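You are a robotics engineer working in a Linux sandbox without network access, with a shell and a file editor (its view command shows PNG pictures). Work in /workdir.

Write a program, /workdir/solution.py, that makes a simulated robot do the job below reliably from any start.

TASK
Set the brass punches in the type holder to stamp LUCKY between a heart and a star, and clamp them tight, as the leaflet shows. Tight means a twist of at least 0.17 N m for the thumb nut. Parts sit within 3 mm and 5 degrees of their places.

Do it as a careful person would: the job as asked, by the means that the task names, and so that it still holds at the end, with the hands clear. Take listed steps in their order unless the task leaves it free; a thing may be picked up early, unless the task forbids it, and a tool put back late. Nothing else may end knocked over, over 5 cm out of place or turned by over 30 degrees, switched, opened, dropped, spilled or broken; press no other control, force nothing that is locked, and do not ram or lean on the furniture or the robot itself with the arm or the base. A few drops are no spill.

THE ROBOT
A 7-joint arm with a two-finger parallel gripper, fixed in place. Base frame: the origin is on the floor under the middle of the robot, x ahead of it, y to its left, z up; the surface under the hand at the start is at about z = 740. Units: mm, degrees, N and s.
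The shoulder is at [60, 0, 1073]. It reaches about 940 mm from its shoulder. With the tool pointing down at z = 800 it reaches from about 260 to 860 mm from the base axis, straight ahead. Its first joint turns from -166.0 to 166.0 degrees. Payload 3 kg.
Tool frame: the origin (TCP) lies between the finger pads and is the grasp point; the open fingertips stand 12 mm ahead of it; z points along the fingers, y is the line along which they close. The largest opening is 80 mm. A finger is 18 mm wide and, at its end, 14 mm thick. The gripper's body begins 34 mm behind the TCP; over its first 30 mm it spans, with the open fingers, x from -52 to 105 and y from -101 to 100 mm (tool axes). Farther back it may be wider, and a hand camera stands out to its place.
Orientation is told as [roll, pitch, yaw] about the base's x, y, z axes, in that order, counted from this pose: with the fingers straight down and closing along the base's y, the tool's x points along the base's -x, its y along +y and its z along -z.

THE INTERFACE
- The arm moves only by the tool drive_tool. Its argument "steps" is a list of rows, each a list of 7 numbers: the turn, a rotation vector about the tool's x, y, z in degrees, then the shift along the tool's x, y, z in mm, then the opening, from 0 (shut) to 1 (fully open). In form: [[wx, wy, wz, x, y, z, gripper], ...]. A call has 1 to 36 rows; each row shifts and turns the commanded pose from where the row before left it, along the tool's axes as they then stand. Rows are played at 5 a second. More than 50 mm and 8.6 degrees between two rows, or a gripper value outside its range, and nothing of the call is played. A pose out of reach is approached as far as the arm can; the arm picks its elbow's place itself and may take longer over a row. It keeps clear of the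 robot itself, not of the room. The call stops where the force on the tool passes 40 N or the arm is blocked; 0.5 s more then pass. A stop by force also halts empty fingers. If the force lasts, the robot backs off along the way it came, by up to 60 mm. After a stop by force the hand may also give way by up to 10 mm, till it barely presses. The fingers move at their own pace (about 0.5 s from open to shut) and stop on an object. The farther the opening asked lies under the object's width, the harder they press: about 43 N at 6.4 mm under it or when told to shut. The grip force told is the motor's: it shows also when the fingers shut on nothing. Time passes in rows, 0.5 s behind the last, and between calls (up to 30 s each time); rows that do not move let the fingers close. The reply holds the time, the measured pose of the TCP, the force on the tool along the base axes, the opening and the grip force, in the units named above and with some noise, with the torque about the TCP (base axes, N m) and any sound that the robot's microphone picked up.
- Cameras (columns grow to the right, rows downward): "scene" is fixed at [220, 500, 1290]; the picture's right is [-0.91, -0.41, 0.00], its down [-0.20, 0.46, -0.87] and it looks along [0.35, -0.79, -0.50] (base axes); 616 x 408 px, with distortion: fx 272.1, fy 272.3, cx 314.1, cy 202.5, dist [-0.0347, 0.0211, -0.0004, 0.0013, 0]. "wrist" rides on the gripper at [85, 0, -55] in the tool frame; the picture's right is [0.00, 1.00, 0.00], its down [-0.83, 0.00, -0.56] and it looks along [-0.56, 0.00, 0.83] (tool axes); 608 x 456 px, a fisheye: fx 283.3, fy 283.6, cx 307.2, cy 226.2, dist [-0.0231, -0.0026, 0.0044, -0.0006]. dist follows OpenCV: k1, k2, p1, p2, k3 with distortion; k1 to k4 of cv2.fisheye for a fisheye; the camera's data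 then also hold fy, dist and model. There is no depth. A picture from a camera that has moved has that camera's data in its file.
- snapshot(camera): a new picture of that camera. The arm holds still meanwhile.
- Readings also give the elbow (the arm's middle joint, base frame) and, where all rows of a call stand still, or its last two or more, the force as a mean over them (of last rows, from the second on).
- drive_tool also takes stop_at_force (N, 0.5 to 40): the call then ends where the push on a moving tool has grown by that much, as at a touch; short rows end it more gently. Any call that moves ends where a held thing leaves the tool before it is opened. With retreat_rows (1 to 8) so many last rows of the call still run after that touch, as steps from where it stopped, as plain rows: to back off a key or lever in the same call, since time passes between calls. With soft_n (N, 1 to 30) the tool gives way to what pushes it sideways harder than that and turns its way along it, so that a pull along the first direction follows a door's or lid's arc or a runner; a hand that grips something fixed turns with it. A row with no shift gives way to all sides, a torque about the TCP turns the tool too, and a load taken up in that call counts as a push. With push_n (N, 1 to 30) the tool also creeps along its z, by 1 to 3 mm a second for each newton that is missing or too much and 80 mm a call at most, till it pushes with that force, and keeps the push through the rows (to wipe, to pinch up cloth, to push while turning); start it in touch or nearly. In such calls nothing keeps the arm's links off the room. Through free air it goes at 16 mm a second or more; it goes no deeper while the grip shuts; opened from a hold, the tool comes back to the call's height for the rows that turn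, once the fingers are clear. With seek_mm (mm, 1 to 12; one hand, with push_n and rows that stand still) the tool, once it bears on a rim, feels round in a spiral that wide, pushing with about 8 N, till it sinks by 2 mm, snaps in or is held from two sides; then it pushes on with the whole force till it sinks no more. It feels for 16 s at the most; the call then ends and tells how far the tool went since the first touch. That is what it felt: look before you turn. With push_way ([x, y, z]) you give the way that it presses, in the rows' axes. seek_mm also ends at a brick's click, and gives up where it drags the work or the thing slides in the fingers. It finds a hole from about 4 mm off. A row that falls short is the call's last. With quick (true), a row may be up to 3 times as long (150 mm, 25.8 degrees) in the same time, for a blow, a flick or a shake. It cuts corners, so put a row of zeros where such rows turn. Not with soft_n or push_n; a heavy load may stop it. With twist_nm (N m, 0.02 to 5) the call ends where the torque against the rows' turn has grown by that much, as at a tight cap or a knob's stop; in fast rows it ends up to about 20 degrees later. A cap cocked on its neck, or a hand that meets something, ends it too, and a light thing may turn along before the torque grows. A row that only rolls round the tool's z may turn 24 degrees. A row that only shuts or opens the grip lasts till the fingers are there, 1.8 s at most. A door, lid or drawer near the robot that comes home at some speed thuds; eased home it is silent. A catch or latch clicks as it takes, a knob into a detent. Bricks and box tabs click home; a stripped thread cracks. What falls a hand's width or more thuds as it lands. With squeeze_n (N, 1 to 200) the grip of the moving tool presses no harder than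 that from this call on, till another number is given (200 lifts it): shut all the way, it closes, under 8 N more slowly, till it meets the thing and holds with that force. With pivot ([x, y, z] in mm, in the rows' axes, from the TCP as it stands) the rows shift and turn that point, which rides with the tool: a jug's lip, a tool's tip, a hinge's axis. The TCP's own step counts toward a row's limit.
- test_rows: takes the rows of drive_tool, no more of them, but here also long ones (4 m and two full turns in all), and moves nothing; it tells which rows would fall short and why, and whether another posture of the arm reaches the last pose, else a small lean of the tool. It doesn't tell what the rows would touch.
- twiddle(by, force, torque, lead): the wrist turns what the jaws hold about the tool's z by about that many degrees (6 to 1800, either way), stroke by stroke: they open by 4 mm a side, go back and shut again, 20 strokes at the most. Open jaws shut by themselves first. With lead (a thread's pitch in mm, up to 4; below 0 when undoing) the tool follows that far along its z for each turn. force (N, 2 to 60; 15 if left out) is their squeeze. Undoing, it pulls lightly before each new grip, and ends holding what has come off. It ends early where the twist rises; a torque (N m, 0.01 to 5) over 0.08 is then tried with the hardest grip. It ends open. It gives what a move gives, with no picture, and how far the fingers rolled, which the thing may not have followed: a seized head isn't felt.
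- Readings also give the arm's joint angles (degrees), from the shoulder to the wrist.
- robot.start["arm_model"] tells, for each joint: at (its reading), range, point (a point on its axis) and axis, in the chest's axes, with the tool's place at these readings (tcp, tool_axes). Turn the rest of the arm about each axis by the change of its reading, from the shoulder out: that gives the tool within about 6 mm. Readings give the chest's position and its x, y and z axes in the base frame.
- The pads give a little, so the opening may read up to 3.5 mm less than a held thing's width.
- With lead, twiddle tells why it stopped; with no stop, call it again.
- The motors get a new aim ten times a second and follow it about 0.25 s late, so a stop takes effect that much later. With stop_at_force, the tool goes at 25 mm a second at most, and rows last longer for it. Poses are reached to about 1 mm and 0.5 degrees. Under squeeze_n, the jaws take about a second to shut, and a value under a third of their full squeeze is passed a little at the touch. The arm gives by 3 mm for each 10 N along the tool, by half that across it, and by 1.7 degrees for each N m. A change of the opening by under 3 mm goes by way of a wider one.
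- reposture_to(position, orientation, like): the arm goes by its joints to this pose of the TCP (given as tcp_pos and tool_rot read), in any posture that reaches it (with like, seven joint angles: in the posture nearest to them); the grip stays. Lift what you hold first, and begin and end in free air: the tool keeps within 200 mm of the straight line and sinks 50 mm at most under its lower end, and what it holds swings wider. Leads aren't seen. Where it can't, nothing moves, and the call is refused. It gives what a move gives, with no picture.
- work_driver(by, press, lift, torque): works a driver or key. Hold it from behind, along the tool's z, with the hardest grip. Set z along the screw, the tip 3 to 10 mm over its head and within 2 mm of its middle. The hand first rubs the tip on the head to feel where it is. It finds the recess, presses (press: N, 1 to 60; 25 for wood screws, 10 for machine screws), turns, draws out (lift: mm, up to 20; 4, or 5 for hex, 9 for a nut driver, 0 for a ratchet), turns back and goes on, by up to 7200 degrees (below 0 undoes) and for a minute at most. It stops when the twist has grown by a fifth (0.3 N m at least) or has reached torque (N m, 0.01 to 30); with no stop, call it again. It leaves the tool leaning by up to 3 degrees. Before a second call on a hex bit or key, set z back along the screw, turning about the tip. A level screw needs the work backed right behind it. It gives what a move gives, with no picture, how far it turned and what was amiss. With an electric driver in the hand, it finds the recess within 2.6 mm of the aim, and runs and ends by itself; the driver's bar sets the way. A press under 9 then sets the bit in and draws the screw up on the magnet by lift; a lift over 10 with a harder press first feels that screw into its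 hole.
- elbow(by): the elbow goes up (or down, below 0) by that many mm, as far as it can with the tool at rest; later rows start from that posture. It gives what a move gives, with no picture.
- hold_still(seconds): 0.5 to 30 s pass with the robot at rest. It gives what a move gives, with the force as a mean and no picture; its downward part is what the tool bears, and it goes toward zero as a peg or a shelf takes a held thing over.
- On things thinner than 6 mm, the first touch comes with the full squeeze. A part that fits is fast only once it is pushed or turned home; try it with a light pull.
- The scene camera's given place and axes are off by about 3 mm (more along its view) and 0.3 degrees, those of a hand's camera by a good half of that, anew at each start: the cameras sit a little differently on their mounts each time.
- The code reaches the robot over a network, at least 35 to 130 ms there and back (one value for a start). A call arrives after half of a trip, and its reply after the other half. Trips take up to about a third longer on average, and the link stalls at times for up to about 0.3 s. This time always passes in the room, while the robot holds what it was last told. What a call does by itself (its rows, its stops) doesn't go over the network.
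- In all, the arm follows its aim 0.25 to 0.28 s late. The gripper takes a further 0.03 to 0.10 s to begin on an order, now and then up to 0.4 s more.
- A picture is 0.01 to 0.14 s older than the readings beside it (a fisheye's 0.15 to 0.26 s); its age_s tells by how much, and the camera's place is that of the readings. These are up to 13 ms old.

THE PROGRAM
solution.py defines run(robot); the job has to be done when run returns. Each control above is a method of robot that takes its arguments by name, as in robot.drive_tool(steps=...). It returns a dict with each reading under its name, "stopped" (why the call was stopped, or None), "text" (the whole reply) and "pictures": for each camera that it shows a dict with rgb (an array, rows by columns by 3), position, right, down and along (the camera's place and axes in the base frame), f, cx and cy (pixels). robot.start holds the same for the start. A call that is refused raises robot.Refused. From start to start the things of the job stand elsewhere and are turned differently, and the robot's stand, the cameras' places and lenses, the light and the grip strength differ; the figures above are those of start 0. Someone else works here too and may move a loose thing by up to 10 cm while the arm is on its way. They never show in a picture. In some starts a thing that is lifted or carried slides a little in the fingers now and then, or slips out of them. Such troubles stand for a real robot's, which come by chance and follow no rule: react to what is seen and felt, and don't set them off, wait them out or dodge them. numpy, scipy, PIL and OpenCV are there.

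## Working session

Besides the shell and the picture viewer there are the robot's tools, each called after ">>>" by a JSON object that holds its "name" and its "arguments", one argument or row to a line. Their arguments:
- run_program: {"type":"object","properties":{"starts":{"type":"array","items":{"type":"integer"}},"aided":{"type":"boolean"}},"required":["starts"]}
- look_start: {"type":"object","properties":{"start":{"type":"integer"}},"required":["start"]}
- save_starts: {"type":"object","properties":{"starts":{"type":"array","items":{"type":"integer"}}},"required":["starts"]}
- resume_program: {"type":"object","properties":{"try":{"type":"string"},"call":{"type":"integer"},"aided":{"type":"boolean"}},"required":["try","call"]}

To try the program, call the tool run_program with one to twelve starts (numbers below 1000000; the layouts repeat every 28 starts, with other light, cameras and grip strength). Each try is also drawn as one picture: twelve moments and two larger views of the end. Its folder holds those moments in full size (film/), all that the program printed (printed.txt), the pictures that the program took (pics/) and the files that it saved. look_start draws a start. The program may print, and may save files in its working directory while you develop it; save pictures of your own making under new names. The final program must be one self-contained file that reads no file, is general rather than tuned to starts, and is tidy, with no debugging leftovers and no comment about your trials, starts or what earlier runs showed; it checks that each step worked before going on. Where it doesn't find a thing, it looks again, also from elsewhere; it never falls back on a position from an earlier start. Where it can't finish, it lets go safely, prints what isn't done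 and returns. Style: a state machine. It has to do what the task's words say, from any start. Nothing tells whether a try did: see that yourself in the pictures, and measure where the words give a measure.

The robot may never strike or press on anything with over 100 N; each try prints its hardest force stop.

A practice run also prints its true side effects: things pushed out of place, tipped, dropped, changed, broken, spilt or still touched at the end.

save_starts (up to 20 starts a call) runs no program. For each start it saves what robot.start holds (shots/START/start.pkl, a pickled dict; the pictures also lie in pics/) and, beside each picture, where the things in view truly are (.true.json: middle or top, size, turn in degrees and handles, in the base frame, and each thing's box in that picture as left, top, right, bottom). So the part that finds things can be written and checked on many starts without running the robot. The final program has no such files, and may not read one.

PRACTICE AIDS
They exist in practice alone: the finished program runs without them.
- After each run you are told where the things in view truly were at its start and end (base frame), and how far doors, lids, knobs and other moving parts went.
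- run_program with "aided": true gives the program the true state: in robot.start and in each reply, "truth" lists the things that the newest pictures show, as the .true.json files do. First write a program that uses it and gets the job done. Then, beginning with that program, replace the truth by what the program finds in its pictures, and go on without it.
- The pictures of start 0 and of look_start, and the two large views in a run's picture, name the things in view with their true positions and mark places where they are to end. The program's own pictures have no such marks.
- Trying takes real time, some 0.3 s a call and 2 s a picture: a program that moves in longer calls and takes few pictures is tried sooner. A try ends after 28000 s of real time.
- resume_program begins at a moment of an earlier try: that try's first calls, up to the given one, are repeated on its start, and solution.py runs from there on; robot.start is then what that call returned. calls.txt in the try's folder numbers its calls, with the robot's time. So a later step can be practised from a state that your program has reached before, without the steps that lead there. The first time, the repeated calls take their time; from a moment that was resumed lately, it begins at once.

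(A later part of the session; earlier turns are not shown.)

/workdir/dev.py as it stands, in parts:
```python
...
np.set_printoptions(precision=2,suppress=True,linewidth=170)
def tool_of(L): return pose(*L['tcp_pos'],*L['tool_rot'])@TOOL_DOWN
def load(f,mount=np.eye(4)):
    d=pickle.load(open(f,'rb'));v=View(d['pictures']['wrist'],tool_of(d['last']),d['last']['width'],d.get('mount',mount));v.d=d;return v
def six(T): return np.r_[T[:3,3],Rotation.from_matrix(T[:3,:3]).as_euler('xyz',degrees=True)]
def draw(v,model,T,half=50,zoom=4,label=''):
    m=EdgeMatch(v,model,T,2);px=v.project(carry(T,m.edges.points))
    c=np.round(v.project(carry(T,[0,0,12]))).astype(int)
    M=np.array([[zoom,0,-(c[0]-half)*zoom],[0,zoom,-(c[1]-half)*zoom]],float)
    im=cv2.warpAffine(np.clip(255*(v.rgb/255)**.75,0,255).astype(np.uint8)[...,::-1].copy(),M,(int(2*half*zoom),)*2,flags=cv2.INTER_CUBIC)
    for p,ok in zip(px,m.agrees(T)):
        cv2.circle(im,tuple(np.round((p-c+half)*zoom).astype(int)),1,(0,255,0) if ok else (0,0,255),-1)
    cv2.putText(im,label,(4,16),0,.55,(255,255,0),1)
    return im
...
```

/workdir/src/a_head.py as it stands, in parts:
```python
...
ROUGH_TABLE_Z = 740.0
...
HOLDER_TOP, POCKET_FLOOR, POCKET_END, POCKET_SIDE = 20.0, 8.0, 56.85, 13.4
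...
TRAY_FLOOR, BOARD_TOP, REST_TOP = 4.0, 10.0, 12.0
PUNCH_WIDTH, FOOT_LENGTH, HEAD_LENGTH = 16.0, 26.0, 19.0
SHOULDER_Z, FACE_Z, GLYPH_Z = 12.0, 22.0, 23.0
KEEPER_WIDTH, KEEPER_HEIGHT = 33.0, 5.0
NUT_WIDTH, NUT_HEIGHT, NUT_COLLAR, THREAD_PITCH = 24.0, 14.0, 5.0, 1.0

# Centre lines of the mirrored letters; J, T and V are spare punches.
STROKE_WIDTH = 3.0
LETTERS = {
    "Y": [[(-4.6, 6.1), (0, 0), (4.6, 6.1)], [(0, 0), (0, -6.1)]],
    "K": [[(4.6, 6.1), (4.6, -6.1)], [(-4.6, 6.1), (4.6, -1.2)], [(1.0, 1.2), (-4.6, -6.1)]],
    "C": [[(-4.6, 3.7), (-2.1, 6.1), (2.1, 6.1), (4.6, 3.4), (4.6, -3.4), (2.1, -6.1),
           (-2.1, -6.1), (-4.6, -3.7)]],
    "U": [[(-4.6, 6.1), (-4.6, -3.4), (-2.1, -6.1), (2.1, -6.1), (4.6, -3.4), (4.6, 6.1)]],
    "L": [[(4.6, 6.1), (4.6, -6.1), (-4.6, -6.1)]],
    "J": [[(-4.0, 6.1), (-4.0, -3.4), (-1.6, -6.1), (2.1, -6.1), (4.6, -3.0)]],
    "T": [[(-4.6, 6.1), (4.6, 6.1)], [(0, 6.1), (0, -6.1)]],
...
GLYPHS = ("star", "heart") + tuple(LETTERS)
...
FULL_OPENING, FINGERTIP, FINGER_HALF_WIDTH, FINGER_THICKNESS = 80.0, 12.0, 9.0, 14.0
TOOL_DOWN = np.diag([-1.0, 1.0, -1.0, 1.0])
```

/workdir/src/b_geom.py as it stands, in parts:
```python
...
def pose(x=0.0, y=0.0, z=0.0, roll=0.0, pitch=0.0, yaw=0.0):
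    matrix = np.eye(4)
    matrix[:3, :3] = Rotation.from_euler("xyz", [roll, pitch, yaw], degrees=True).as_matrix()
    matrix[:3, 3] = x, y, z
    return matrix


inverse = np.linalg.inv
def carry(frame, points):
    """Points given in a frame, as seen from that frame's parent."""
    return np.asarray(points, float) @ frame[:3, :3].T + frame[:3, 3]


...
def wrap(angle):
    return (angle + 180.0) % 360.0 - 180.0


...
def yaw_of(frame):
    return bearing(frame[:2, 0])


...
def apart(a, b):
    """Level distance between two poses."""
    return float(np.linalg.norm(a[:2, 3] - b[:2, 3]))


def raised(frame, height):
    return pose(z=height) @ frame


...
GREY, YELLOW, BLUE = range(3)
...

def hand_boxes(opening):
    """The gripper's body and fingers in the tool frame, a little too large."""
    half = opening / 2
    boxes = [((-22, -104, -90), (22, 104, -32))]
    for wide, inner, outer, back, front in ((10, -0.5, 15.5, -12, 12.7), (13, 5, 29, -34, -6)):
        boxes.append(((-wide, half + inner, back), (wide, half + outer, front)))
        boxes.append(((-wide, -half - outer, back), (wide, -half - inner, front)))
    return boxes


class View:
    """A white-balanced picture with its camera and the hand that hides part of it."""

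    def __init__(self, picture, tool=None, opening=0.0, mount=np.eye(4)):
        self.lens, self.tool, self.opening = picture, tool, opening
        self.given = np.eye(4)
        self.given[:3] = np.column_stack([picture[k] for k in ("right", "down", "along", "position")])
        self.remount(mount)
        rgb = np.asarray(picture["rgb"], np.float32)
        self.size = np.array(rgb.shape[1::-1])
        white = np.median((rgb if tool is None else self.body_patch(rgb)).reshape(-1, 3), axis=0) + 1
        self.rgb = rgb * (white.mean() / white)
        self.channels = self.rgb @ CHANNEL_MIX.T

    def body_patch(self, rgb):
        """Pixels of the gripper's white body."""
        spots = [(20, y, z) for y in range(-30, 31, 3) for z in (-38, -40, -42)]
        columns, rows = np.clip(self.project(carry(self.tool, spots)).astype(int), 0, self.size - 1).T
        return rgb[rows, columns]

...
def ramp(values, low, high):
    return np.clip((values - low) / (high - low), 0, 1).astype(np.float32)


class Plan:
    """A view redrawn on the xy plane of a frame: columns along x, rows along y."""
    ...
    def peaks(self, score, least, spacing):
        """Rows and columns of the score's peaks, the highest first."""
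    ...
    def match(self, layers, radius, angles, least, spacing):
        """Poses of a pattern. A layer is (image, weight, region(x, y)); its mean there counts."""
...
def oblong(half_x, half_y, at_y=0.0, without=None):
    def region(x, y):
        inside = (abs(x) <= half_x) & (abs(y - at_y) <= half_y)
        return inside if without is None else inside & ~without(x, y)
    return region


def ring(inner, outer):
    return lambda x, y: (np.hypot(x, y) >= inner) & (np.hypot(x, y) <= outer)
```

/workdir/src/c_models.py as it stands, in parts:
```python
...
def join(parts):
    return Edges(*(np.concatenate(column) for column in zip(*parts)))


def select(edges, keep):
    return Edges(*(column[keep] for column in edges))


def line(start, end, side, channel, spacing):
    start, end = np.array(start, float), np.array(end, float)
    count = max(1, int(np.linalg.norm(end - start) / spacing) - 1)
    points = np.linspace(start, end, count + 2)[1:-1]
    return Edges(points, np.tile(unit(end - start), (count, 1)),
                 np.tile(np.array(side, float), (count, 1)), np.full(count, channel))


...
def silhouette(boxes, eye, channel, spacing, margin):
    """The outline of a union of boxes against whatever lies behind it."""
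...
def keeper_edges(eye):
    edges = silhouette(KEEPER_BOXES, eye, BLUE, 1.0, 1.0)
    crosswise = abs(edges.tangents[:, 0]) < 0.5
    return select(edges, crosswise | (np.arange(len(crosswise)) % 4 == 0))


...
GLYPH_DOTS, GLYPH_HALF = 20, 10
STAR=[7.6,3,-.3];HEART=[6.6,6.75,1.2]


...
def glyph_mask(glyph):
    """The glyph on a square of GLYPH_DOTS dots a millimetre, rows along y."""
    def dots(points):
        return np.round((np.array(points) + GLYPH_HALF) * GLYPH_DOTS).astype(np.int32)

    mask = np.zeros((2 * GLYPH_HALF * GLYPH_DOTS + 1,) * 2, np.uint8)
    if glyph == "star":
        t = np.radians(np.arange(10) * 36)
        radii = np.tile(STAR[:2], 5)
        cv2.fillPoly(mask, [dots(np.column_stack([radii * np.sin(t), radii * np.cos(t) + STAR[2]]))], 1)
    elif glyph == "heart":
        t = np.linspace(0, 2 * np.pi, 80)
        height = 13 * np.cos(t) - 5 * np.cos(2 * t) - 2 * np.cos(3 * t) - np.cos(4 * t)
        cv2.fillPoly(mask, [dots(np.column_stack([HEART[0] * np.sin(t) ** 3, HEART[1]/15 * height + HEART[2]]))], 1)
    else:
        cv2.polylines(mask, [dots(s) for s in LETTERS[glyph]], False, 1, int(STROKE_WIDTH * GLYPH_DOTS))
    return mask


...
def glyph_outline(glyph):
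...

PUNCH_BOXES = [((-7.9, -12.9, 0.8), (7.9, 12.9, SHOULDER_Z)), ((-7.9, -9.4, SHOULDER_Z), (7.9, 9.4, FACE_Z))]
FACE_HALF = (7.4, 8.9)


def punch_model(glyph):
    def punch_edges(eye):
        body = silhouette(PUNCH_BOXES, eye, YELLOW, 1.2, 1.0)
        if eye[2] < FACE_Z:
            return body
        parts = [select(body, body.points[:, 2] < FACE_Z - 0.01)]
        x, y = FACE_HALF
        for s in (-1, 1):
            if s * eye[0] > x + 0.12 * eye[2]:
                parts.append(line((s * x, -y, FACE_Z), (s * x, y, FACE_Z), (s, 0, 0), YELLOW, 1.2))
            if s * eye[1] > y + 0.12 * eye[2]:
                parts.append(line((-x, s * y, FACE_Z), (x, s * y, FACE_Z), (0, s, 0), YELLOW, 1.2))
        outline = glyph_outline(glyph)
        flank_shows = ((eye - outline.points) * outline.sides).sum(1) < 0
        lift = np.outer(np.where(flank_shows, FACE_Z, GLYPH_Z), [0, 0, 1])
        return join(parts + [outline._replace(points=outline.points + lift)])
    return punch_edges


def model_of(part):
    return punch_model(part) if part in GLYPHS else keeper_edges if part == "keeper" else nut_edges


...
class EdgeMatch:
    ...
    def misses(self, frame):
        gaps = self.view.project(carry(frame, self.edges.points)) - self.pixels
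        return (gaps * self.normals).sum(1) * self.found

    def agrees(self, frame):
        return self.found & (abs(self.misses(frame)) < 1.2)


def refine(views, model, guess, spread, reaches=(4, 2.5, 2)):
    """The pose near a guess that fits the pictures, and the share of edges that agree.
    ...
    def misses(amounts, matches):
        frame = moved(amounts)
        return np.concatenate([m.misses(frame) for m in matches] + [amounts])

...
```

```bash
cd /workdir; python3 - <<'E'
import re
s=open('src/a_head.py').read()
s=s.replace("SHOULDER_Z, FACE_Z, GLYPH_Z = 12.0, 22.0, 23.0","SHOULDER_Z, FACE_Z, GLYPH_Z = 12.3, 22.3, 23.4").replace("STROKE_WIDTH = 3.0","STROKE_WIDTH = 2.7").replace("24.0, 14.0, 5.0, 1.0","24.0, 14.0, 5.2, 1.0")
s=s.replace("(-4.6, 3.7), (-2.1, 6.1), (2.1, 6.1), (4.6, 3.4), (4.6, -3.4), (2.1, -6.1),\n           (-2.1, -6.1), (-4.6, -3.7)","(-4.5, 3.9), (-2.4, 6.2), (2.3, 6.2), (4.6, 3.3), (4.6, -3.3), (2.3, -6.2),\n           (-2.4, -6.2), (-4.5, -3.9)")
s=s.replace("(-4.6, -3.4), (-2.1, -6.1), (2.1, -6.1), (4.6, -3.4), (4.6, 6.1)","(-4.6, -3.3), (-2.5, -6.2), (2.5, -6.2), (4.6, -3.3), (4.6, 6.1)")
s=s.replace("(4.6, -6.1), (-4.6, -6.1)]]","(4.6, -6.2), (-4.4, -6.2)]]").replace("(-4.0, 6.1), (-4.0, -3.4), (-1.6, -6.1), (2.1, -6.1), (4.6, -3.0)","(-4.1, 6.1), (-4.1, -3.3), (-2.3, -6.2), (2.1, -6.2), (4.2, -3.3)").replace("[(-4.6, 6.1), (4.6, -1.2)], [(1.0, 1.2)","[(-4.2, 6.1), (4.6, -1.2)], [(1.4, 1.5)").replace("6.1)","6.2)")
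s=s.replace("TOOL_DOWN = np.diag([-1.0, 1.0, -1.0, 1.0])\n","""# The hand frame is the tool frame turned over: z runs up the fingers, x away from the camera.
TOOL_DOWN = np.diag([-1.0, 1.0, -1.0, 1.0])
HAND_CORNERS = np.array([(x, s * y, z) for s in (-1, 1) for x, y, z in (
    (-18, 101, 34), (18, 101, 34), (-32, 104, 64), (32, 104, 64), (-105, 22, 34), (52, 25, 34))], float)
WRIST_REACH = 706.0
SQUEEZE, TIGHT_TORQUE, PROOF_TORQUE = 40.0, 0.3, 0.24
CARRY_HEIGHT = 46.0
""")
s=s.replace("NUT_WIDTH,","LEAFLET_LEAN = 30.0\nNUT_WIDTH,")
open('src/a_head.py','w').write(s)
s=open('src/b_geom.py').read()
a=s.index('def hand_boxes');b=s.index('class View')
s=s[:a]+'''def hand_boxes(opening):
    """What hides things from the wrist camera: the gripper's body and fingers."""
    half = opening / 2
    boxes = [((-22, -104, 32), (22, 104, 90))]
    for wide, inner, outer, low, high in ((10, 1.5, 15.5, -12.7, 12), (13, 6, 29, 6, 34)):
        boxes.append(((-wide, half + inner, low), (wide, half + outer, high)))
        boxes.append(((-wide, -half - outer, low), (wide, -half - inner, high)))
    return boxes


'''+s[b:]
s=s.replace('to_tool','to_hand').replace('self.tool','self.hand').replace('tool=None','hand=None').replace('picture, tool,','picture, hand,').replace('if tool is','if hand is').replace("(20, y, z) for y in range(-30, 31, 3) for z in (-38, -40, -42)","(-20, y, z) for y in range(-30, 31, 3) for z in (44, 46, 48)")
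open('src/b_geom.py','w').write(s)
s=open('src/c_models.py').read()
s=s.replace("np.tile(STAR[:2], 5)","np.tile([7.2, 2.95], 5)").replace("np.cos(t) + STAR[2]]","np.cos(t) - 0.55]").replace("[HEART[0] * np.sin(t) ** 3, HEART[1]/15 * height + HEART[2]]","[6.5 * np.sin(t) ** 3, 0.44 * height + 1.05]").replace("STAR=[7.6,3,-.3];HEART=[6.6,6.75,1.2]\n","")
s=s.replace("((-7.9, -12.9, 0.8), (7.9, 12.9, SHOULDER_Z)), ((-7.9, -9.4, SHOULDER_Z), (7.9, 9.4, FACE_Z))","((-7.8, -12.8, 0.6), (7.8, 12.8, SHOULDER_Z)), ((-7.8, -9.4, SHOULDER_Z), (7.8, 9.4, FACE_Z))").replace("(7.4, 8.9)","(7.3, 8.9)").replace("10.3","10.5").replace("57.5","57.8")
a=s.index('def punch_model');b=s.index('def model_of')
s=s[:a]+'''def glyph_model(glyph):
    def glyph_edges(eye):
        outline = glyph_outline(glyph)
        flank_shows = ((eye - outline.points) * outline.sides).sum(1) < 0
        lift = np.outer(np.where(flank_shows, FACE_Z, GLYPH_Z), [0, 0, 1])
        return outline._replace(points=outline.points + lift)
    return glyph_edges


def punch_model(glyph):
    def punch_edges(eye):
        body = silhouette(PUNCH_BOXES, eye, YELLOW, 1.2, 1.0)
        if eye[2] < FACE_Z:
            return body
        parts = [select(body, body.points[:, 2] < FACE_Z - 0.01), glyph_model(glyph)(eye)]
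        x, y = FACE_HALF
        for s in (-1, 1):
            if s * eye[0] > x + 0.12 * eye[2]:
                parts.append(line((s * x, -y, FACE_Z), (s * x, y, FACE_Z), (s, 0, 0), YELLOW, 1.2))
            if s * eye[1] > y + 0.12 * eye[2]:
                parts.append(line((-x, s * y, FACE_Z), (x, s * y, FACE_Z), (0, s, 0), YELLOW, 1.2))
        return join(parts)
    return punch_edges


'''+s[b:]
s=s.replace("""    return select(edges, crosswise | (np.arange(len(crosswise)) % 4 == 0))""","""    in_shade = (abs(edges.points) < [60, 11, 4.9]).all(1)
    return select(edges, ~in_shade & (crosswise | (np.arange(len(crosswise)) % 4 == 0)))""")
s=s.replace("""        return self.found & (abs(self.misses(frame)) < 1.2)""","""        return self.found * np.exp(-(self.misses(frame) / 1.5) ** 2)""")
open('src/c_models.py','w').write(s)
s=open('dev.py').read().replace("*L['tool_rot'])@TOOL_DOWN","*L['tool_rot'])").replace("m.agrees(T))","m.agrees(T)>.5)")
open('dev.py','w').write(s)
E
cat > src/d_find.py <<'E'

# ---------------------------------------------------------------- finding things

GOOD_FIT = 0.65


def level(frame, z):
    return pose(*frame[:2, 3], z, yaw=yaw_of(frame))


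def holder_guesses(view, around, radius, step):
    """Places that look like a grey plate with a red stripe on a brown board."""
    plan = Plan(view, level(around, ROUGH_TABLE_Z + HOLDER_TOP), radius, radius, step)
    red = ramp(plan.redness - plan.yellowness, 0.08, 0.25)
    brown = ramp(plan.redness, 0.04, 0.09)
    plate, board = oblong(100, 22), oblong(116, 33)
    layers = [(red, 1.0, oblong(57, 3, at_y=-20)), (brown, 1.0, oblong(116, 33, without=plate)),
              (brown, -1.0, oblong(96, 15, at_y=3)), (brown, -0.5, oblong(130, 47, without=board))]
    return plan.match(layers, 140, np.arange(0, 360, 1.5 * step), 0.35, 120)


def find_holder(view, around):
    for guess in holder_guesses(view, around, 300, 2)[:2]:
        found, fit = refine([view], holder_edges, raised(guess, -HOLDER_TOP), (9, 9, 9, 0, 0, 5), (8, 5, 3, 2))
        if fit > GOOD_FIT:
            return found
    return None


def find_leaflet(view, holder):
    """A frame on the leaflet's face whose z points out of the paper."""
    plan = Plan(view, holder @ pose(y=260, z=2), 330, 150, 1.5)
    light = np.log(plan.rgb.min(-1) + 10)
    steps = np.roll(light, -2, axis=0) - np.roll(light, 2, axis=0)
    usable = cv2.erode(plan.shown.astype(np.uint8), np.ones((7, 7))) > 0
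    table = np.median(plan.grey[plan.shown & (carry(inverse(holder), plan.points)[..., 1] < 240)])
    paper = ramp(plan.rgb.min(-1) / table, 0.9, 1.3)
    rim = ramp(steps, 0.1, 0.9) * usable * cv2.blur(paper, (9, 13), anchor=(4, 0))
    for guess in plan.match([(rim, 1.0, oblong(210, 1.5))], 212, np.arange(-12, 12.1, 0.5), 0.15, 200)[:1]:
        return guess @ pose(roll=90 - LEAFLET_LEAN)
    return None


@lru_cache(maxsize=None)
def glyph_kernels(angle, step):
    """The punch's face as a weight, and each glyph on it with mean 0 and spread 1."""
    def turned(image):
        size = 2 * int(12 / step) + 1
        c, s = np.cos(np.radians(angle)), np.sin(np.radians(angle))
        linear = np.array([[c, s], [-s, c]]) * step * GLYPH_DOTS
        shift = GLYPH_HALF * GLYPH_DOTS - linear @ [size // 2, size // 2]
        return cv2.warpAffine(image, np.column_stack([linear, shift]), (size, size),
                              flags=cv2.INTER_LINEAR | cv2.WARP_INVERSE_MAP)

    ticks = np.linspace(-GLYPH_HALF, GLYPH_HALF, len(glyph_mask("star")))
    face = turned(oblong(7.0, 8.6)(*np.meshgrid(ticks, ticks)).astype(np.float32))
    face /= face.sum()
    kernels = []
    for glyph in GLYPHS:
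        shape = turned(cv2.blur(glyph_mask(glyph).astype(np.float32), (31, 31)))
        shape -= (shape * face).sum()
        kernels.append(shape * face / np.sqrt((shape ** 2 * face).sum()))
    return face, kernels


def find_punches(view, around, radius, floor):
    """The upright punches near a place, by glyph: (pose, fit)."""
    plan = Plan(view, level(around, floor + GLYPH_Z - 0.5), radius, radius, 0.8)
    grey = cv2.GaussianBlur(plan.grey, (0, 0), 0.6)
    angles = range(0, 360, 8)
    scores = np.empty((len(angles), len(GLYPHS)) + grey.shape, np.float16)
    for i, angle in enumerate(angles):
        face, kernels = glyph_kernels(angle, plan.step)
        spread = np.sqrt(abs(cv2.filter2D(grey ** 2, -1, face) - cv2.filter2D(grey, -1, face) ** 2) + 50)
        scores[i] = [cv2.filter2D(grey, -1, kernel) / spread for kernel in kernels]
    whole = cv2.erode(plan.shown.astype(np.uint8), np.ones((19, 19)))
    found = {}
    for row, column in plan.peaks(scores.max((0, 1)).astype(float) * whole, 0.68, 13)[:14]:
        local = scores[..., row, column].astype(float)
        likely = (local == maximum_filter(local, (5, 1), mode="wrap")) & (local > local.max() - 0.1)
        readings = []
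        for i, g in sorted(np.argwhere(likely), key=lambda cell: -local[tuple(cell)])[:6]:
            guess = pose(*plan.points[row, column, :2], floor, yaw=yaw_of(plan.frame) + angles[i])
            frame, fit = refine([view], punch_model(GLYPHS[g]), guess, (5, 5, 5, 0, 0, 10), (3, 2))
            readings.append((fit + local[i, g], fit, GLYPHS[g], frame))
        _, fit, glyph, frame = max(readings, key=lambda reading: reading[0])
        if fit > found.get(glyph, (None, GOOD_FIT))[1]:
            found[glyph] = frame, fit
    return found


def find_keeper(view, around, radius, table):
    plan = Plan(view, level(around, table + REST_TOP + KEEPER_HEIGHT), radius + 100, radius + 100, 2)
    blue = ramp(plan.blueness, 0.1, 0.2)
    plate = oblong(95, 16.5, without=oblong(57, 10))
    layers = [(blue, 1.0, plate), (blue, -1.0, oblong(107, 27, without=plate))]
    for guess in plan.match(layers, 112, range(0, 180, 3), 0.3, 100)[:2]:
        found, fit = refine([view], keeper_edges, raised(guess, -KEEPER_HEIGHT), (9, 9, 9, 0, 5, 5), (9, 6, 3, 2))
        if fit > GOOD_FIT:
            return found
    return None


def find_nuts(view, around, radius, table):
    plan = Plan(view, level(around, table + NUT_HEIGHT), radius, radius, 1)
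    gold = ramp(plan.yellowness, 0.1, 0.18)
    light = np.log(plan.grey + 10) * plan.shown
    layers = [(gold, 1.0, ring(4, 11.5)), (gold, -1.0, ring(14, 19)),
              (light, 0.4, ring(4, 8)), (light, -0.4, ring(0, 2.5))]
    fits = [refine([view], nut_edges, raised(guess, -NUT_HEIGHT), (5, 5, 5, 0, 0, 0), (5, 3, 2))
            for guess in plan.match(layers, 20, [0], 0.7, 22)[:8]]
    return [found for found, fit in fits if fit > 0.75 and -15 < found[2, 3] - table < 45]


def brass_spots(view, around, radius, table):
    """Middles of whatever is brass-coloured and about as large as a punch or a nut."""
    plan = Plan(view, level(around, table + 14), radius, radius, 2)
    brass = ramp(plan.yellowness - np.maximum(plan.redness - 0.08, 0), 0.08, 0.14)
    return plan.match([(brass, 1.0, ring(0, 13)), (brass, -0.7, ring(20, 28))], 30, [0], 0.3, 28)


def clutter(view, around, radius, table):
    """Points of coloured things that stand on the grey table."""
    plan = Plan(view, level(around, table + BOARD_TOP), radius, radius, 2)
    coloured = (plan.redness > 0.07) | (plan.yellowness > 0.11) | (plan.blueness > 0.1)
    return plan.points[cv2.medianBlur(coloured.astype(np.uint8), 3) > 0]

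E
cat > t3.py <<'E'
exec(open('dev.py').read())
import json
HX={3:(410,467,-45),11:(570,40,-90),18:(445,431,-45)}
for s in range(28):
    d=pickle.load(open(f'shots/{s}/start.pkl','rb'))
    h=[(*t['centre'][:2],t['yaw']) for c in ('scene','wrist') for t in json.load(open(f'shots/{s}/pics/000_{c}.true.json'))['things'] if t['name']=='type holder'];h=h[0] if h else HX[s]
    o=[];t=time.time()
    for v in (View(d['pictures']['wrist'],tool_of(d),80),View(d['pictures']['scene'])):
        o.append([(int(apart(g,pose(*h[:2]))),int(wrap(yaw_of(g)-h[2]))) for g in holder_guesses(v,np.eye(4),900,4)])
    print(s,o,round(time.time()-t,1))
for s in (9,22,24):
    v=load(f'runs/006_start{s}/over.pkl');t=time.time()
    H=find_holder(v,v.hand);print(six(H),time.time()-t);iH=inverse(H)
    print('leaf',six(iH@find_leaflet(v,H)),time.time()-t)
    k=find_keeper(v,H,400,740);print('keeper',k is not None and six(k),time.time()-t)
    print('nuts',[six(n)[:3] for n in find_nuts(v,H,400,740)],time.time()-t)
    print('brass',[tuple(six(iH@n)[:2].astype(int).tolist()) for n in brass_spots(v,H,400,740)],time.time()-t)
    v=load(f'runs/006_start{s}/v3.pkl')
    print({g:(six(T)[[0,1,2,5]].round().tolist(),round(float(q),2)) for g,(T,q) in find_punches(v,v.hand,130,744).items()},time.time()-t)
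E
python3 t3.py
```

```text
0 [[(7, 0), (526, 0)], [(8, 0)]] 5.1
1 [[(6, 0), (614, 0)], [(11, 0)]] 4.8
2 [[(3, -3)], [(15, 3)]] 4.9
3 [[(56, 3)], [(44, 3)]] 4.8
4 [[(3, 3)], [(9, 3)]] 4.7
5 [[(5, 3)], [(3, 3)]] 4.8
6 [[(6, 3)], [(3, 3)]] 5.5
7 [[(4, 3)], [(5, -3)]] 5.9
8 [[(2, -3)], [(3, -3)]] 5.8
9 [[(6, 0), (517, 0)], [(11, 0), (571, 0)]] 5.2
10 [[(7, 3)], [(11, 3)]] 5.4
11 [[(6, 0), (582, 96)], [(2, 0), (554, 0)]] 4.9
12 [[(2, 3)], [(3, 3)]] 4.9
13 [[(3, -3)], [(2, 3)]] 5.3
14 [[(6, 3), (133, -177)], [(3, 3)]] 7.7
15 [[(4, 0), (550, 0)], [(8, 0)]] 7.7
16 [[(5, 3)], [(7, 3)]] 5.5
17 [[(6, 0), (552, 0), (141, -180)], [(10, 5)]] 5.1
18 [[(13, 3)], [(1, 3)]] 5.9
19 [[(7, 0)], [(4, 0), (560, 0), (624, 0)]] 4.9
20 [[(3, 3)], [(7, 3)]] 5.0
21 [[(3, 3)], [(10, 3)]] 5.2
22 [[(8, 0)], [(10, 0)]] 5.5
23 [[(6, 0), (528, -6)], [(6, 0)]] 5.1
24 [[(3, -3)], [(15, 3)]] 5.0
25 [[(4, 0), (550, 0)], [(7, 0)]] 5.1
26 [[(11, 0)], [(8, 0), (555, 0)]] 5.2
27 [[(6, 0), (545, 0)], [(12, 0)]] 5.6
[567.87 188.04 741.17   0.     0.   -90.07] 2.1647770404815674
leaf [-43.5 255.5   2.   60.    0.    0.5] 2.616089105606079
keeper [742.45 -42.09 749.23  -0.    -0.5  -87.48] 3.8760628700256348
nuts [] 4.61710524559021
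brass [(-124, 196), (-176, 196), (-22, 198), (90, 82), (190, -7), (-72, 140), (-84, 180), (-124, 140), (-22, 138), (-28, 390)] 4.73905873298645
{'heart': ([709.0, 313.0, 745.0, -85.0], 0.89), 'J': ([710.0, 210.0, 745.0, -94.0], 0.86), 'V': ([708.0, 364.0, 745.0, 90.0], 0.89), 'U': ([708.0, 261.0, 746.0, 0.0], 0.96), 'Y': ([747.0, 272.0, 747.0, -163.0], 0.95), 'C': ([765.0, 211.0, 746.0, -179.0], 0.86), 'T': ([765.0, 314.0, 745.0, 1.0], 0.87)} 8.153043031692505
[570.71  87.87 739.18   0.     0.   -89.96] 2.125033378601074
leaf [-31.5 255.5   2.   60.    0.   -0.5] 2.559602975845337
keeper [776.85 -95.08 743.18   0.    -1.6  -84.18] 3.8252065181732178
nuts [] 4.57938289642334
brass [(164, 78), (-144, 164), (218, 24), (-46, 182), (-86, 118), (-186, 100), (-14, 390), (-94, 168), (-246, 82), (-136, 106), (-36, 123)] 4.698522090911865
{'heart': ([683.0, 226.0, 742.0, -76.0], 0.85), 'U': ([690.0, 175.0, 744.0, 9.0], 0.92), 'Y': ([745.0, 184.0, 744.0, 102.0], 0.95), 'J': ([700.0, 124.0, 742.0, -84.0], 0.83), 'C': ([755.0, 134.0, 743.0, -169.0], 0.89), 'V': ([673.0, 276.0, 743.0, 99.0], 0.86)} 7.9775474071502686
[ 465.55 -338.07  742.83    0.      0.   -134.97] 2.3988687992095947
leaf [  9.  257.    2.   60.    0.    1.5] 2.853055953979492
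keeper [ 427.54 -611.02  751.24    0.      0.53   40.48] 4.101295232772827
nuts [] 4.833526849746704
brass [(209, 85), (-186, 116), (-42, 186), (209, 22), (19, 174), (-84, 174), (-30, 118), (-134, 116), (-83, 118), (19, 114), (10, 390)] 4.955631494522095
{'heart': ([608.0, -363.0, 741.0, -131.0], 0.87), 'U': ([571.0, -400.0, 746.0, -44.0], 0.93), 'J': ([535.0, -437.0, 745.0, -139.0], 0.89), 'T': ([647.0, -402.0, 746.0, -44.0], 0.94), 'V': ([643.0, -326.0, 746.0, 45.0], 0.89), 'Y': ([628.0, -441.0, 746.0, 149.0], 0.89)} 8.398988723754883
```

```bash
cd /workdir && ls && wc -l src/*.py && cat src/a_head.py src/b_geom.py
```

```text
M0.pkl
cal.py
crops.py
dev.py
leaf.py
lib0.py
lib1.py
m1.py
m2.py
m3.py
pics
runs
shots
solution.py
src
start0
survey.py
survey2.py
t1.py
t2.py
t3.py
   59 src/a_head.py
  189 src/b_geom.py
  239 src/c_models.py
  127 src/d_find.py
  614 total
"""Sets star, Y, K, C, U, L and heart in the type holder and clamps them.

A state machine (class Job) finds, picks, places and checks one part after the
other. Poses are 4x4 matrices in mm; a part's frame lies in the middle of its
underside. In the holder's frame x runs from the star to the heart, y points
away from the red stripe and z = 0 is the table.
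"""
from collections import Counter, namedtuple
from functools import lru_cache
from itertools import product

import cv2
import numpy as np
from scipy.ndimage import gaussian_filter1d, map_coordinates, maximum_filter
from scipy.optimize import least_squares
from scipy.spatial.transform import Rotation

# ---------------------------------------------------------------- the kit

ROUGH_TABLE_Z = 740.0
ROW = ("star", "Y", "K", "C", "U", "L", "heart")
NUTS = ("left nut", "right nut")
STEPS = ROW + ("keeper",) + NUTS

HOLDER_TOP, POCKET_FLOOR, POCKET_END, POCKET_SIDE = 20.0, 8.0, 56.85, 13.4
STUD_X, STUD_TOP = 80.0, 33.0
TRAY_FLOOR, BOARD_TOP, REST_TOP = 4.0, 10.0, 12.0
PUNCH_WIDTH, FOOT_LENGTH, HEAD_LENGTH = 16.0, 26.0, 19.0
SHOULDER_Z, FACE_Z, GLYPH_Z = 12.3, 22.3, 23.4
KEEPER_WIDTH, KEEPER_HEIGHT = 33.0, 5.0
LEAFLET_LEAN = 30.0
NUT_WIDTH, NUT_HEIGHT, NUT_COLLAR, THREAD_PITCH = 24.0, 14.0, 5.2, 1.0

# Centre lines of the mirrored letters; J, T and V are spare punches.
STROKE_WIDTH = 2.7
LETTERS = {
    "Y": [[(-4.6, 6.2), (0, 0), (4.6, 6.2)], [(0, 0), (0, -6.2)]],
    "K": [[(4.6, 6.2), (4.6, -6.2)], [(-4.2, 6.2), (4.6, -1.2)], [(1.4, 1.5), (-4.6, -6.2)]],
    "C": [[(-4.5, 3.9), (-2.4, 6.2), (2.3, 6.2), (4.6, 3.3), (4.6, -3.3), (2.3, -6.2),
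           (-2.4, -6.2), (-4.5, -3.9)]],
    "U": [[(-4.6, 6.2), (-4.6, -3.3), (-2.5, -6.2), (2.5, -6.2), (4.6, -3.3), (4.6, 6.2)]],
    "L": [[(4.6, 6.2), (4.6, -6.2), (-4.4, -6.2)]],
    "J": [[(-4.1, 6.2), (-4.1, -3.3), (-2.3, -6.2), (2.1, -6.2), (4.2, -3.3)]],
    "T": [[(-4.6, 6.2), (4.6, 6.2)], [(0, 6.2), (0, -6.2)]],
    "V": [[(-4.6, 6.2), (0, -6.2), (4.6, 6.2)]],
}
GLYPHS = ("star", "heart") + tuple(LETTERS)

# ---------------------------------------------------------------- the robot

FULL_OPENING, FINGERTIP, FINGER_HALF_WIDTH, FINGER_THICKNESS = 80.0, 12.0, 9.0, 14.0
# The hand frame is the tool frame turned over: z runs up the fingers, x away from the camera.
TOOL_DOWN = np.diag([-1.0, 1.0, -1.0, 1.0])
HAND_CORNERS = np.array([(x, s * y, z) for s in (-1, 1) for x, y, z in (
    (-18, 101, 34), (18, 101, 34), (-32, 104, 64), (32, 104, 64), (-105, 22, 34), (52, 25, 34))], float)
WRIST_REACH = 706.0
SQUEEZE, TIGHT_TORQUE, PROOF_TORQUE = 40.0, 0.3, 0.24
CARRY_HEIGHT = 46.0


# ---------------------------------------------------------------- geometry

def pose(x=0.0, y=0.0, z=0.0, roll=0.0, pitch=0.0, yaw=0.0):
    matrix = np.eye(4)
    matrix[:3, :3] = Rotation.from_euler("xyz", [roll, pitch, yaw], degrees=True).as_matrix()
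    matrix[:3, 3] = x, y, z
    return matrix


inverse = np.linalg.inv


def carry(frame, points):
    """Points given in a frame, as seen from that frame's parent."""
    return np.asarray(points, float) @ frame[:3, :3].T + frame[:3, 3]


def unit(vectors):
    return vectors / (np.linalg.norm(vectors, axis=-1, keepdims=True) + 1e-12)


def wrap(angle):
    return (angle + 180.0) % 360.0 - 180.0


def bearing(vector):
    return float(np.degrees(np.arctan2(vector[1], vector[0])))


def yaw_of(frame):
    return bearing(frame[:2, 0])


def tilt_of(frame):
    return float(np.degrees(np.arccos(np.clip(frame[2, 2], -1.0, 1.0))))


def apart(a, b):
    """Level distance between two poses."""
    return float(np.linalg.norm(a[:2, 3] - b[:2, 3]))


def raised(frame, height):
    return pose(z=height) @ frame


def ray_entry(eye, points, boxes):
    """Where rays first enter any box: 0 at the eye, 1 at their point, inf for a miss."""
    ways = points - eye + 1e-9
    entry = np.full(ways.shape[:-1], np.inf)
    for low, high in boxes:
        a, b = (np.array(low) - eye) / ways, (np.array(high) - eye) / ways
        near, far = np.minimum(a, b).max(-1), np.maximum(a, b).min(-1)
        entry = np.where((near < far) & (far > 0), np.minimum(entry, near), entry)
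    return entry


# ---------------------------------------------------------------- pictures

GREY, YELLOW, BLUE = range(3)
CHANNEL_MIX = np.array([[0.3, 0.59, 0.11], [0.5, 0.5, -1.0], [-1.0, 0.0, 1.0]], np.float32)


def hand_boxes(opening):
    """What hides things from the wrist camera: the gripper's body and fingers."""
    half = opening / 2
    boxes = [((-22, -104, 32), (22, 104, 90))]
    for wide, inner, outer, low, high in ((10, 1.5, 15.5, -12.7, 12), (13, 6, 29, 6, 34)):
        boxes.append(((-wide, half + inner, low), (wide, half + outer, high)))
        boxes.append(((-wide, -half - outer, low), (wide, -half - inner, high)))
    return boxes


class View:
    """A white-balanced picture with its camera and the hand that hides part of it."""

    def __init__(self, picture, hand=None, opening=0.0, mount=np.eye(4)):
        self.lens, self.hand, self.opening = picture, hand, opening
        self.given = np.eye(4)
        self.given[:3] = np.column_stack([picture[k] for k in ("right", "down", "along", "position")])
        self.remount(mount)
        rgb = np.asarray(picture["rgb"], np.float32)
        self.size = np.array(rgb.shape[1::-1])
        white = np.median((rgb if hand is None else self.body_patch(rgb)).reshape(-1, 3), axis=0) + 1
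        self.rgb = rgb * (white.mean() / white)
        self.channels = self.rgb @ CHANNEL_MIX.T

    def body_patch(self, rgb):
        """Pixels of the gripper's white body."""
        spots = [(-20, y, z) for y in range(-30, 31, 3) for z in (44, 46, 48)]
        columns, rows = np.clip(self.project(carry(self.hand, spots)).astype(int), 0, self.size - 1).T
        return rgb[rows, columns]

    def remount(self, mount):
        self.camera = self.given @ mount
        self.eye = self.camera[:3, 3]

    def project(self, points):
        x, y, z = np.moveaxis((points - self.eye) @ self.camera[:3, :3], -1, 0)
        lens = self.lens
        k = lens.get("dist", np.zeros(5))
        if lens.get("model") == "fisheye":
            radius = np.hypot(x, y) + 1e-12
            angle = np.minimum(np.arctan2(radius, z), 1.6)
            s = angle ** 2
            scale = angle * (1 + s * (k[0] + s * (k[1] + s * (k[2] + s * k[3])))) / radius
            u, v = x * scale, y * scale
        else:
            depth = np.maximum(z, 1.0)
            x, y = x / depth, y / depth
            s = np.minimum(x * x + y * y, 3.0)
            scale = 1 + s * (k[0] + s * (k[1] + s * k[4]))
            u = x * scale + 2 * k[2] * x * y + k[3] * (s + 2 * x * x)
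            v = y * scale + 2 * k[3] * x * y + k[2] * (s + 2 * y * y)
        return np.stack([lens["cx"] + lens["f"] * u, lens["cy"] + lens.get("fy", lens["f"]) * v], -1)

    def shows(self, points):
        pixels = self.project(points)
        shown = ((pixels > 3) & (pixels < self.size - 4)).all(-1)
        if self.lens.get("model") == "fisheye":
            shown &= np.linalg.norm(pixels - self.size / 2, axis=-1) < 0.48 * self.size[0]
        if self.hand is not None:
            to_hand = inverse(self.hand)
            shown &= ray_entry(carry(to_hand, self.eye), carry(to_hand, points), hand_boxes(self.opening)) > 1
        return shown

    def sample(self, pixels, channel, blur=0.0):
        image = cv2.GaussianBlur(self.channels, (0, 0), blur) if blur else self.channels
        where = [pixels[..., 1], pixels[..., 0], np.broadcast_to(channel, pixels.shape[:-1])]
        return map_coordinates(image, where, order=1, mode="nearest")


def ramp(values, low, high):
    return np.clip((values - low) / (high - low), 0, 1).astype(np.float32)


class Plan:
    """A view redrawn on the xy plane of a frame: columns along x, rows along y."""

    def __init__(self, view, frame, half_x, half_y, step):
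        self.frame, self.step = frame, step
        x, y = np.meshgrid(np.arange(-half_x, half_x + step / 2, step),
                           np.arange(-half_y, half_y + step / 2, step))
        self.points = carry(frame, np.dstack([x, y, np.zeros_like(x)]))
        self.shown = view.shows(self.points)
        self.rgb = cv2.remap(view.rgb, view.project(self.points).astype(np.float32), None, cv2.INTER_LINEAR)
        self.rgb[~self.shown] = 0
        self.grey = self.rgb @ CHANNEL_MIX[GREY]
        red, green, blue = np.moveaxis(self.rgb / (self.rgb.sum(-1, keepdims=True) + 30), -1, 0)
        self.redness, self.yellowness, self.blueness = red - green, green - blue, blue - red

    def peaks(self, score, least, spacing):
        """Rows and columns of the score's peaks, the highest first."""
        tops = np.argwhere((score > least) & (score == maximum_filter(score, int(spacing / self.step) | 1)))
        kept = []
        for top in sorted(tops, key=lambda cell: -score[tuple(cell)]):
            if all(np.linalg.norm(top - other) * self.step > spacing for other in kept):
                kept.append(top)
        return [tuple(top) for top in kept]

    def match(self, layers, radius, angles, least, spacing):
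        """Poses of a pattern. A layer is (image, weight, region(x, y)); its mean there counts."""
        ticks = np.arange(-round(radius / self.step), round(radius / self.step) + 1) * self.step
        u, v = np.meshgrid(ticks, ticks)
        best, turn = np.full(self.grey.shape, -np.inf), np.zeros(self.grey.shape)
        for angle in angles:
            c, s = np.cos(np.radians(angle)), np.sin(np.radians(angle))
            score = 0
            for image, weight, region in layers:
                kernel = region(c * u + s * v, c * v - s * u).astype(np.float32)
                kernel *= weight / kernel.sum()
                score = score + cv2.filter2D(image, -1, kernel, borderType=cv2.BORDER_CONSTANT)
            turn[score > best] = angle
            best = np.maximum(best, score)
        return [pose(*self.points[cell], yaw=yaw_of(self.frame) + turn[cell])
                for cell in self.peaks(best, least, spacing)]


def oblong(half_x, half_y, at_y=0.0, without=None):
    def region(x, y):
        inside = (abs(x) <= half_x) & (abs(y - at_y) <= half_y)
        return inside if without is None else inside & ~without(x, y)
    return region


def ring(inner, outer):
    return lambda x, y: (np.hypot(x, y) >= inner) & (np.hypot(x, y) <= outer)
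```

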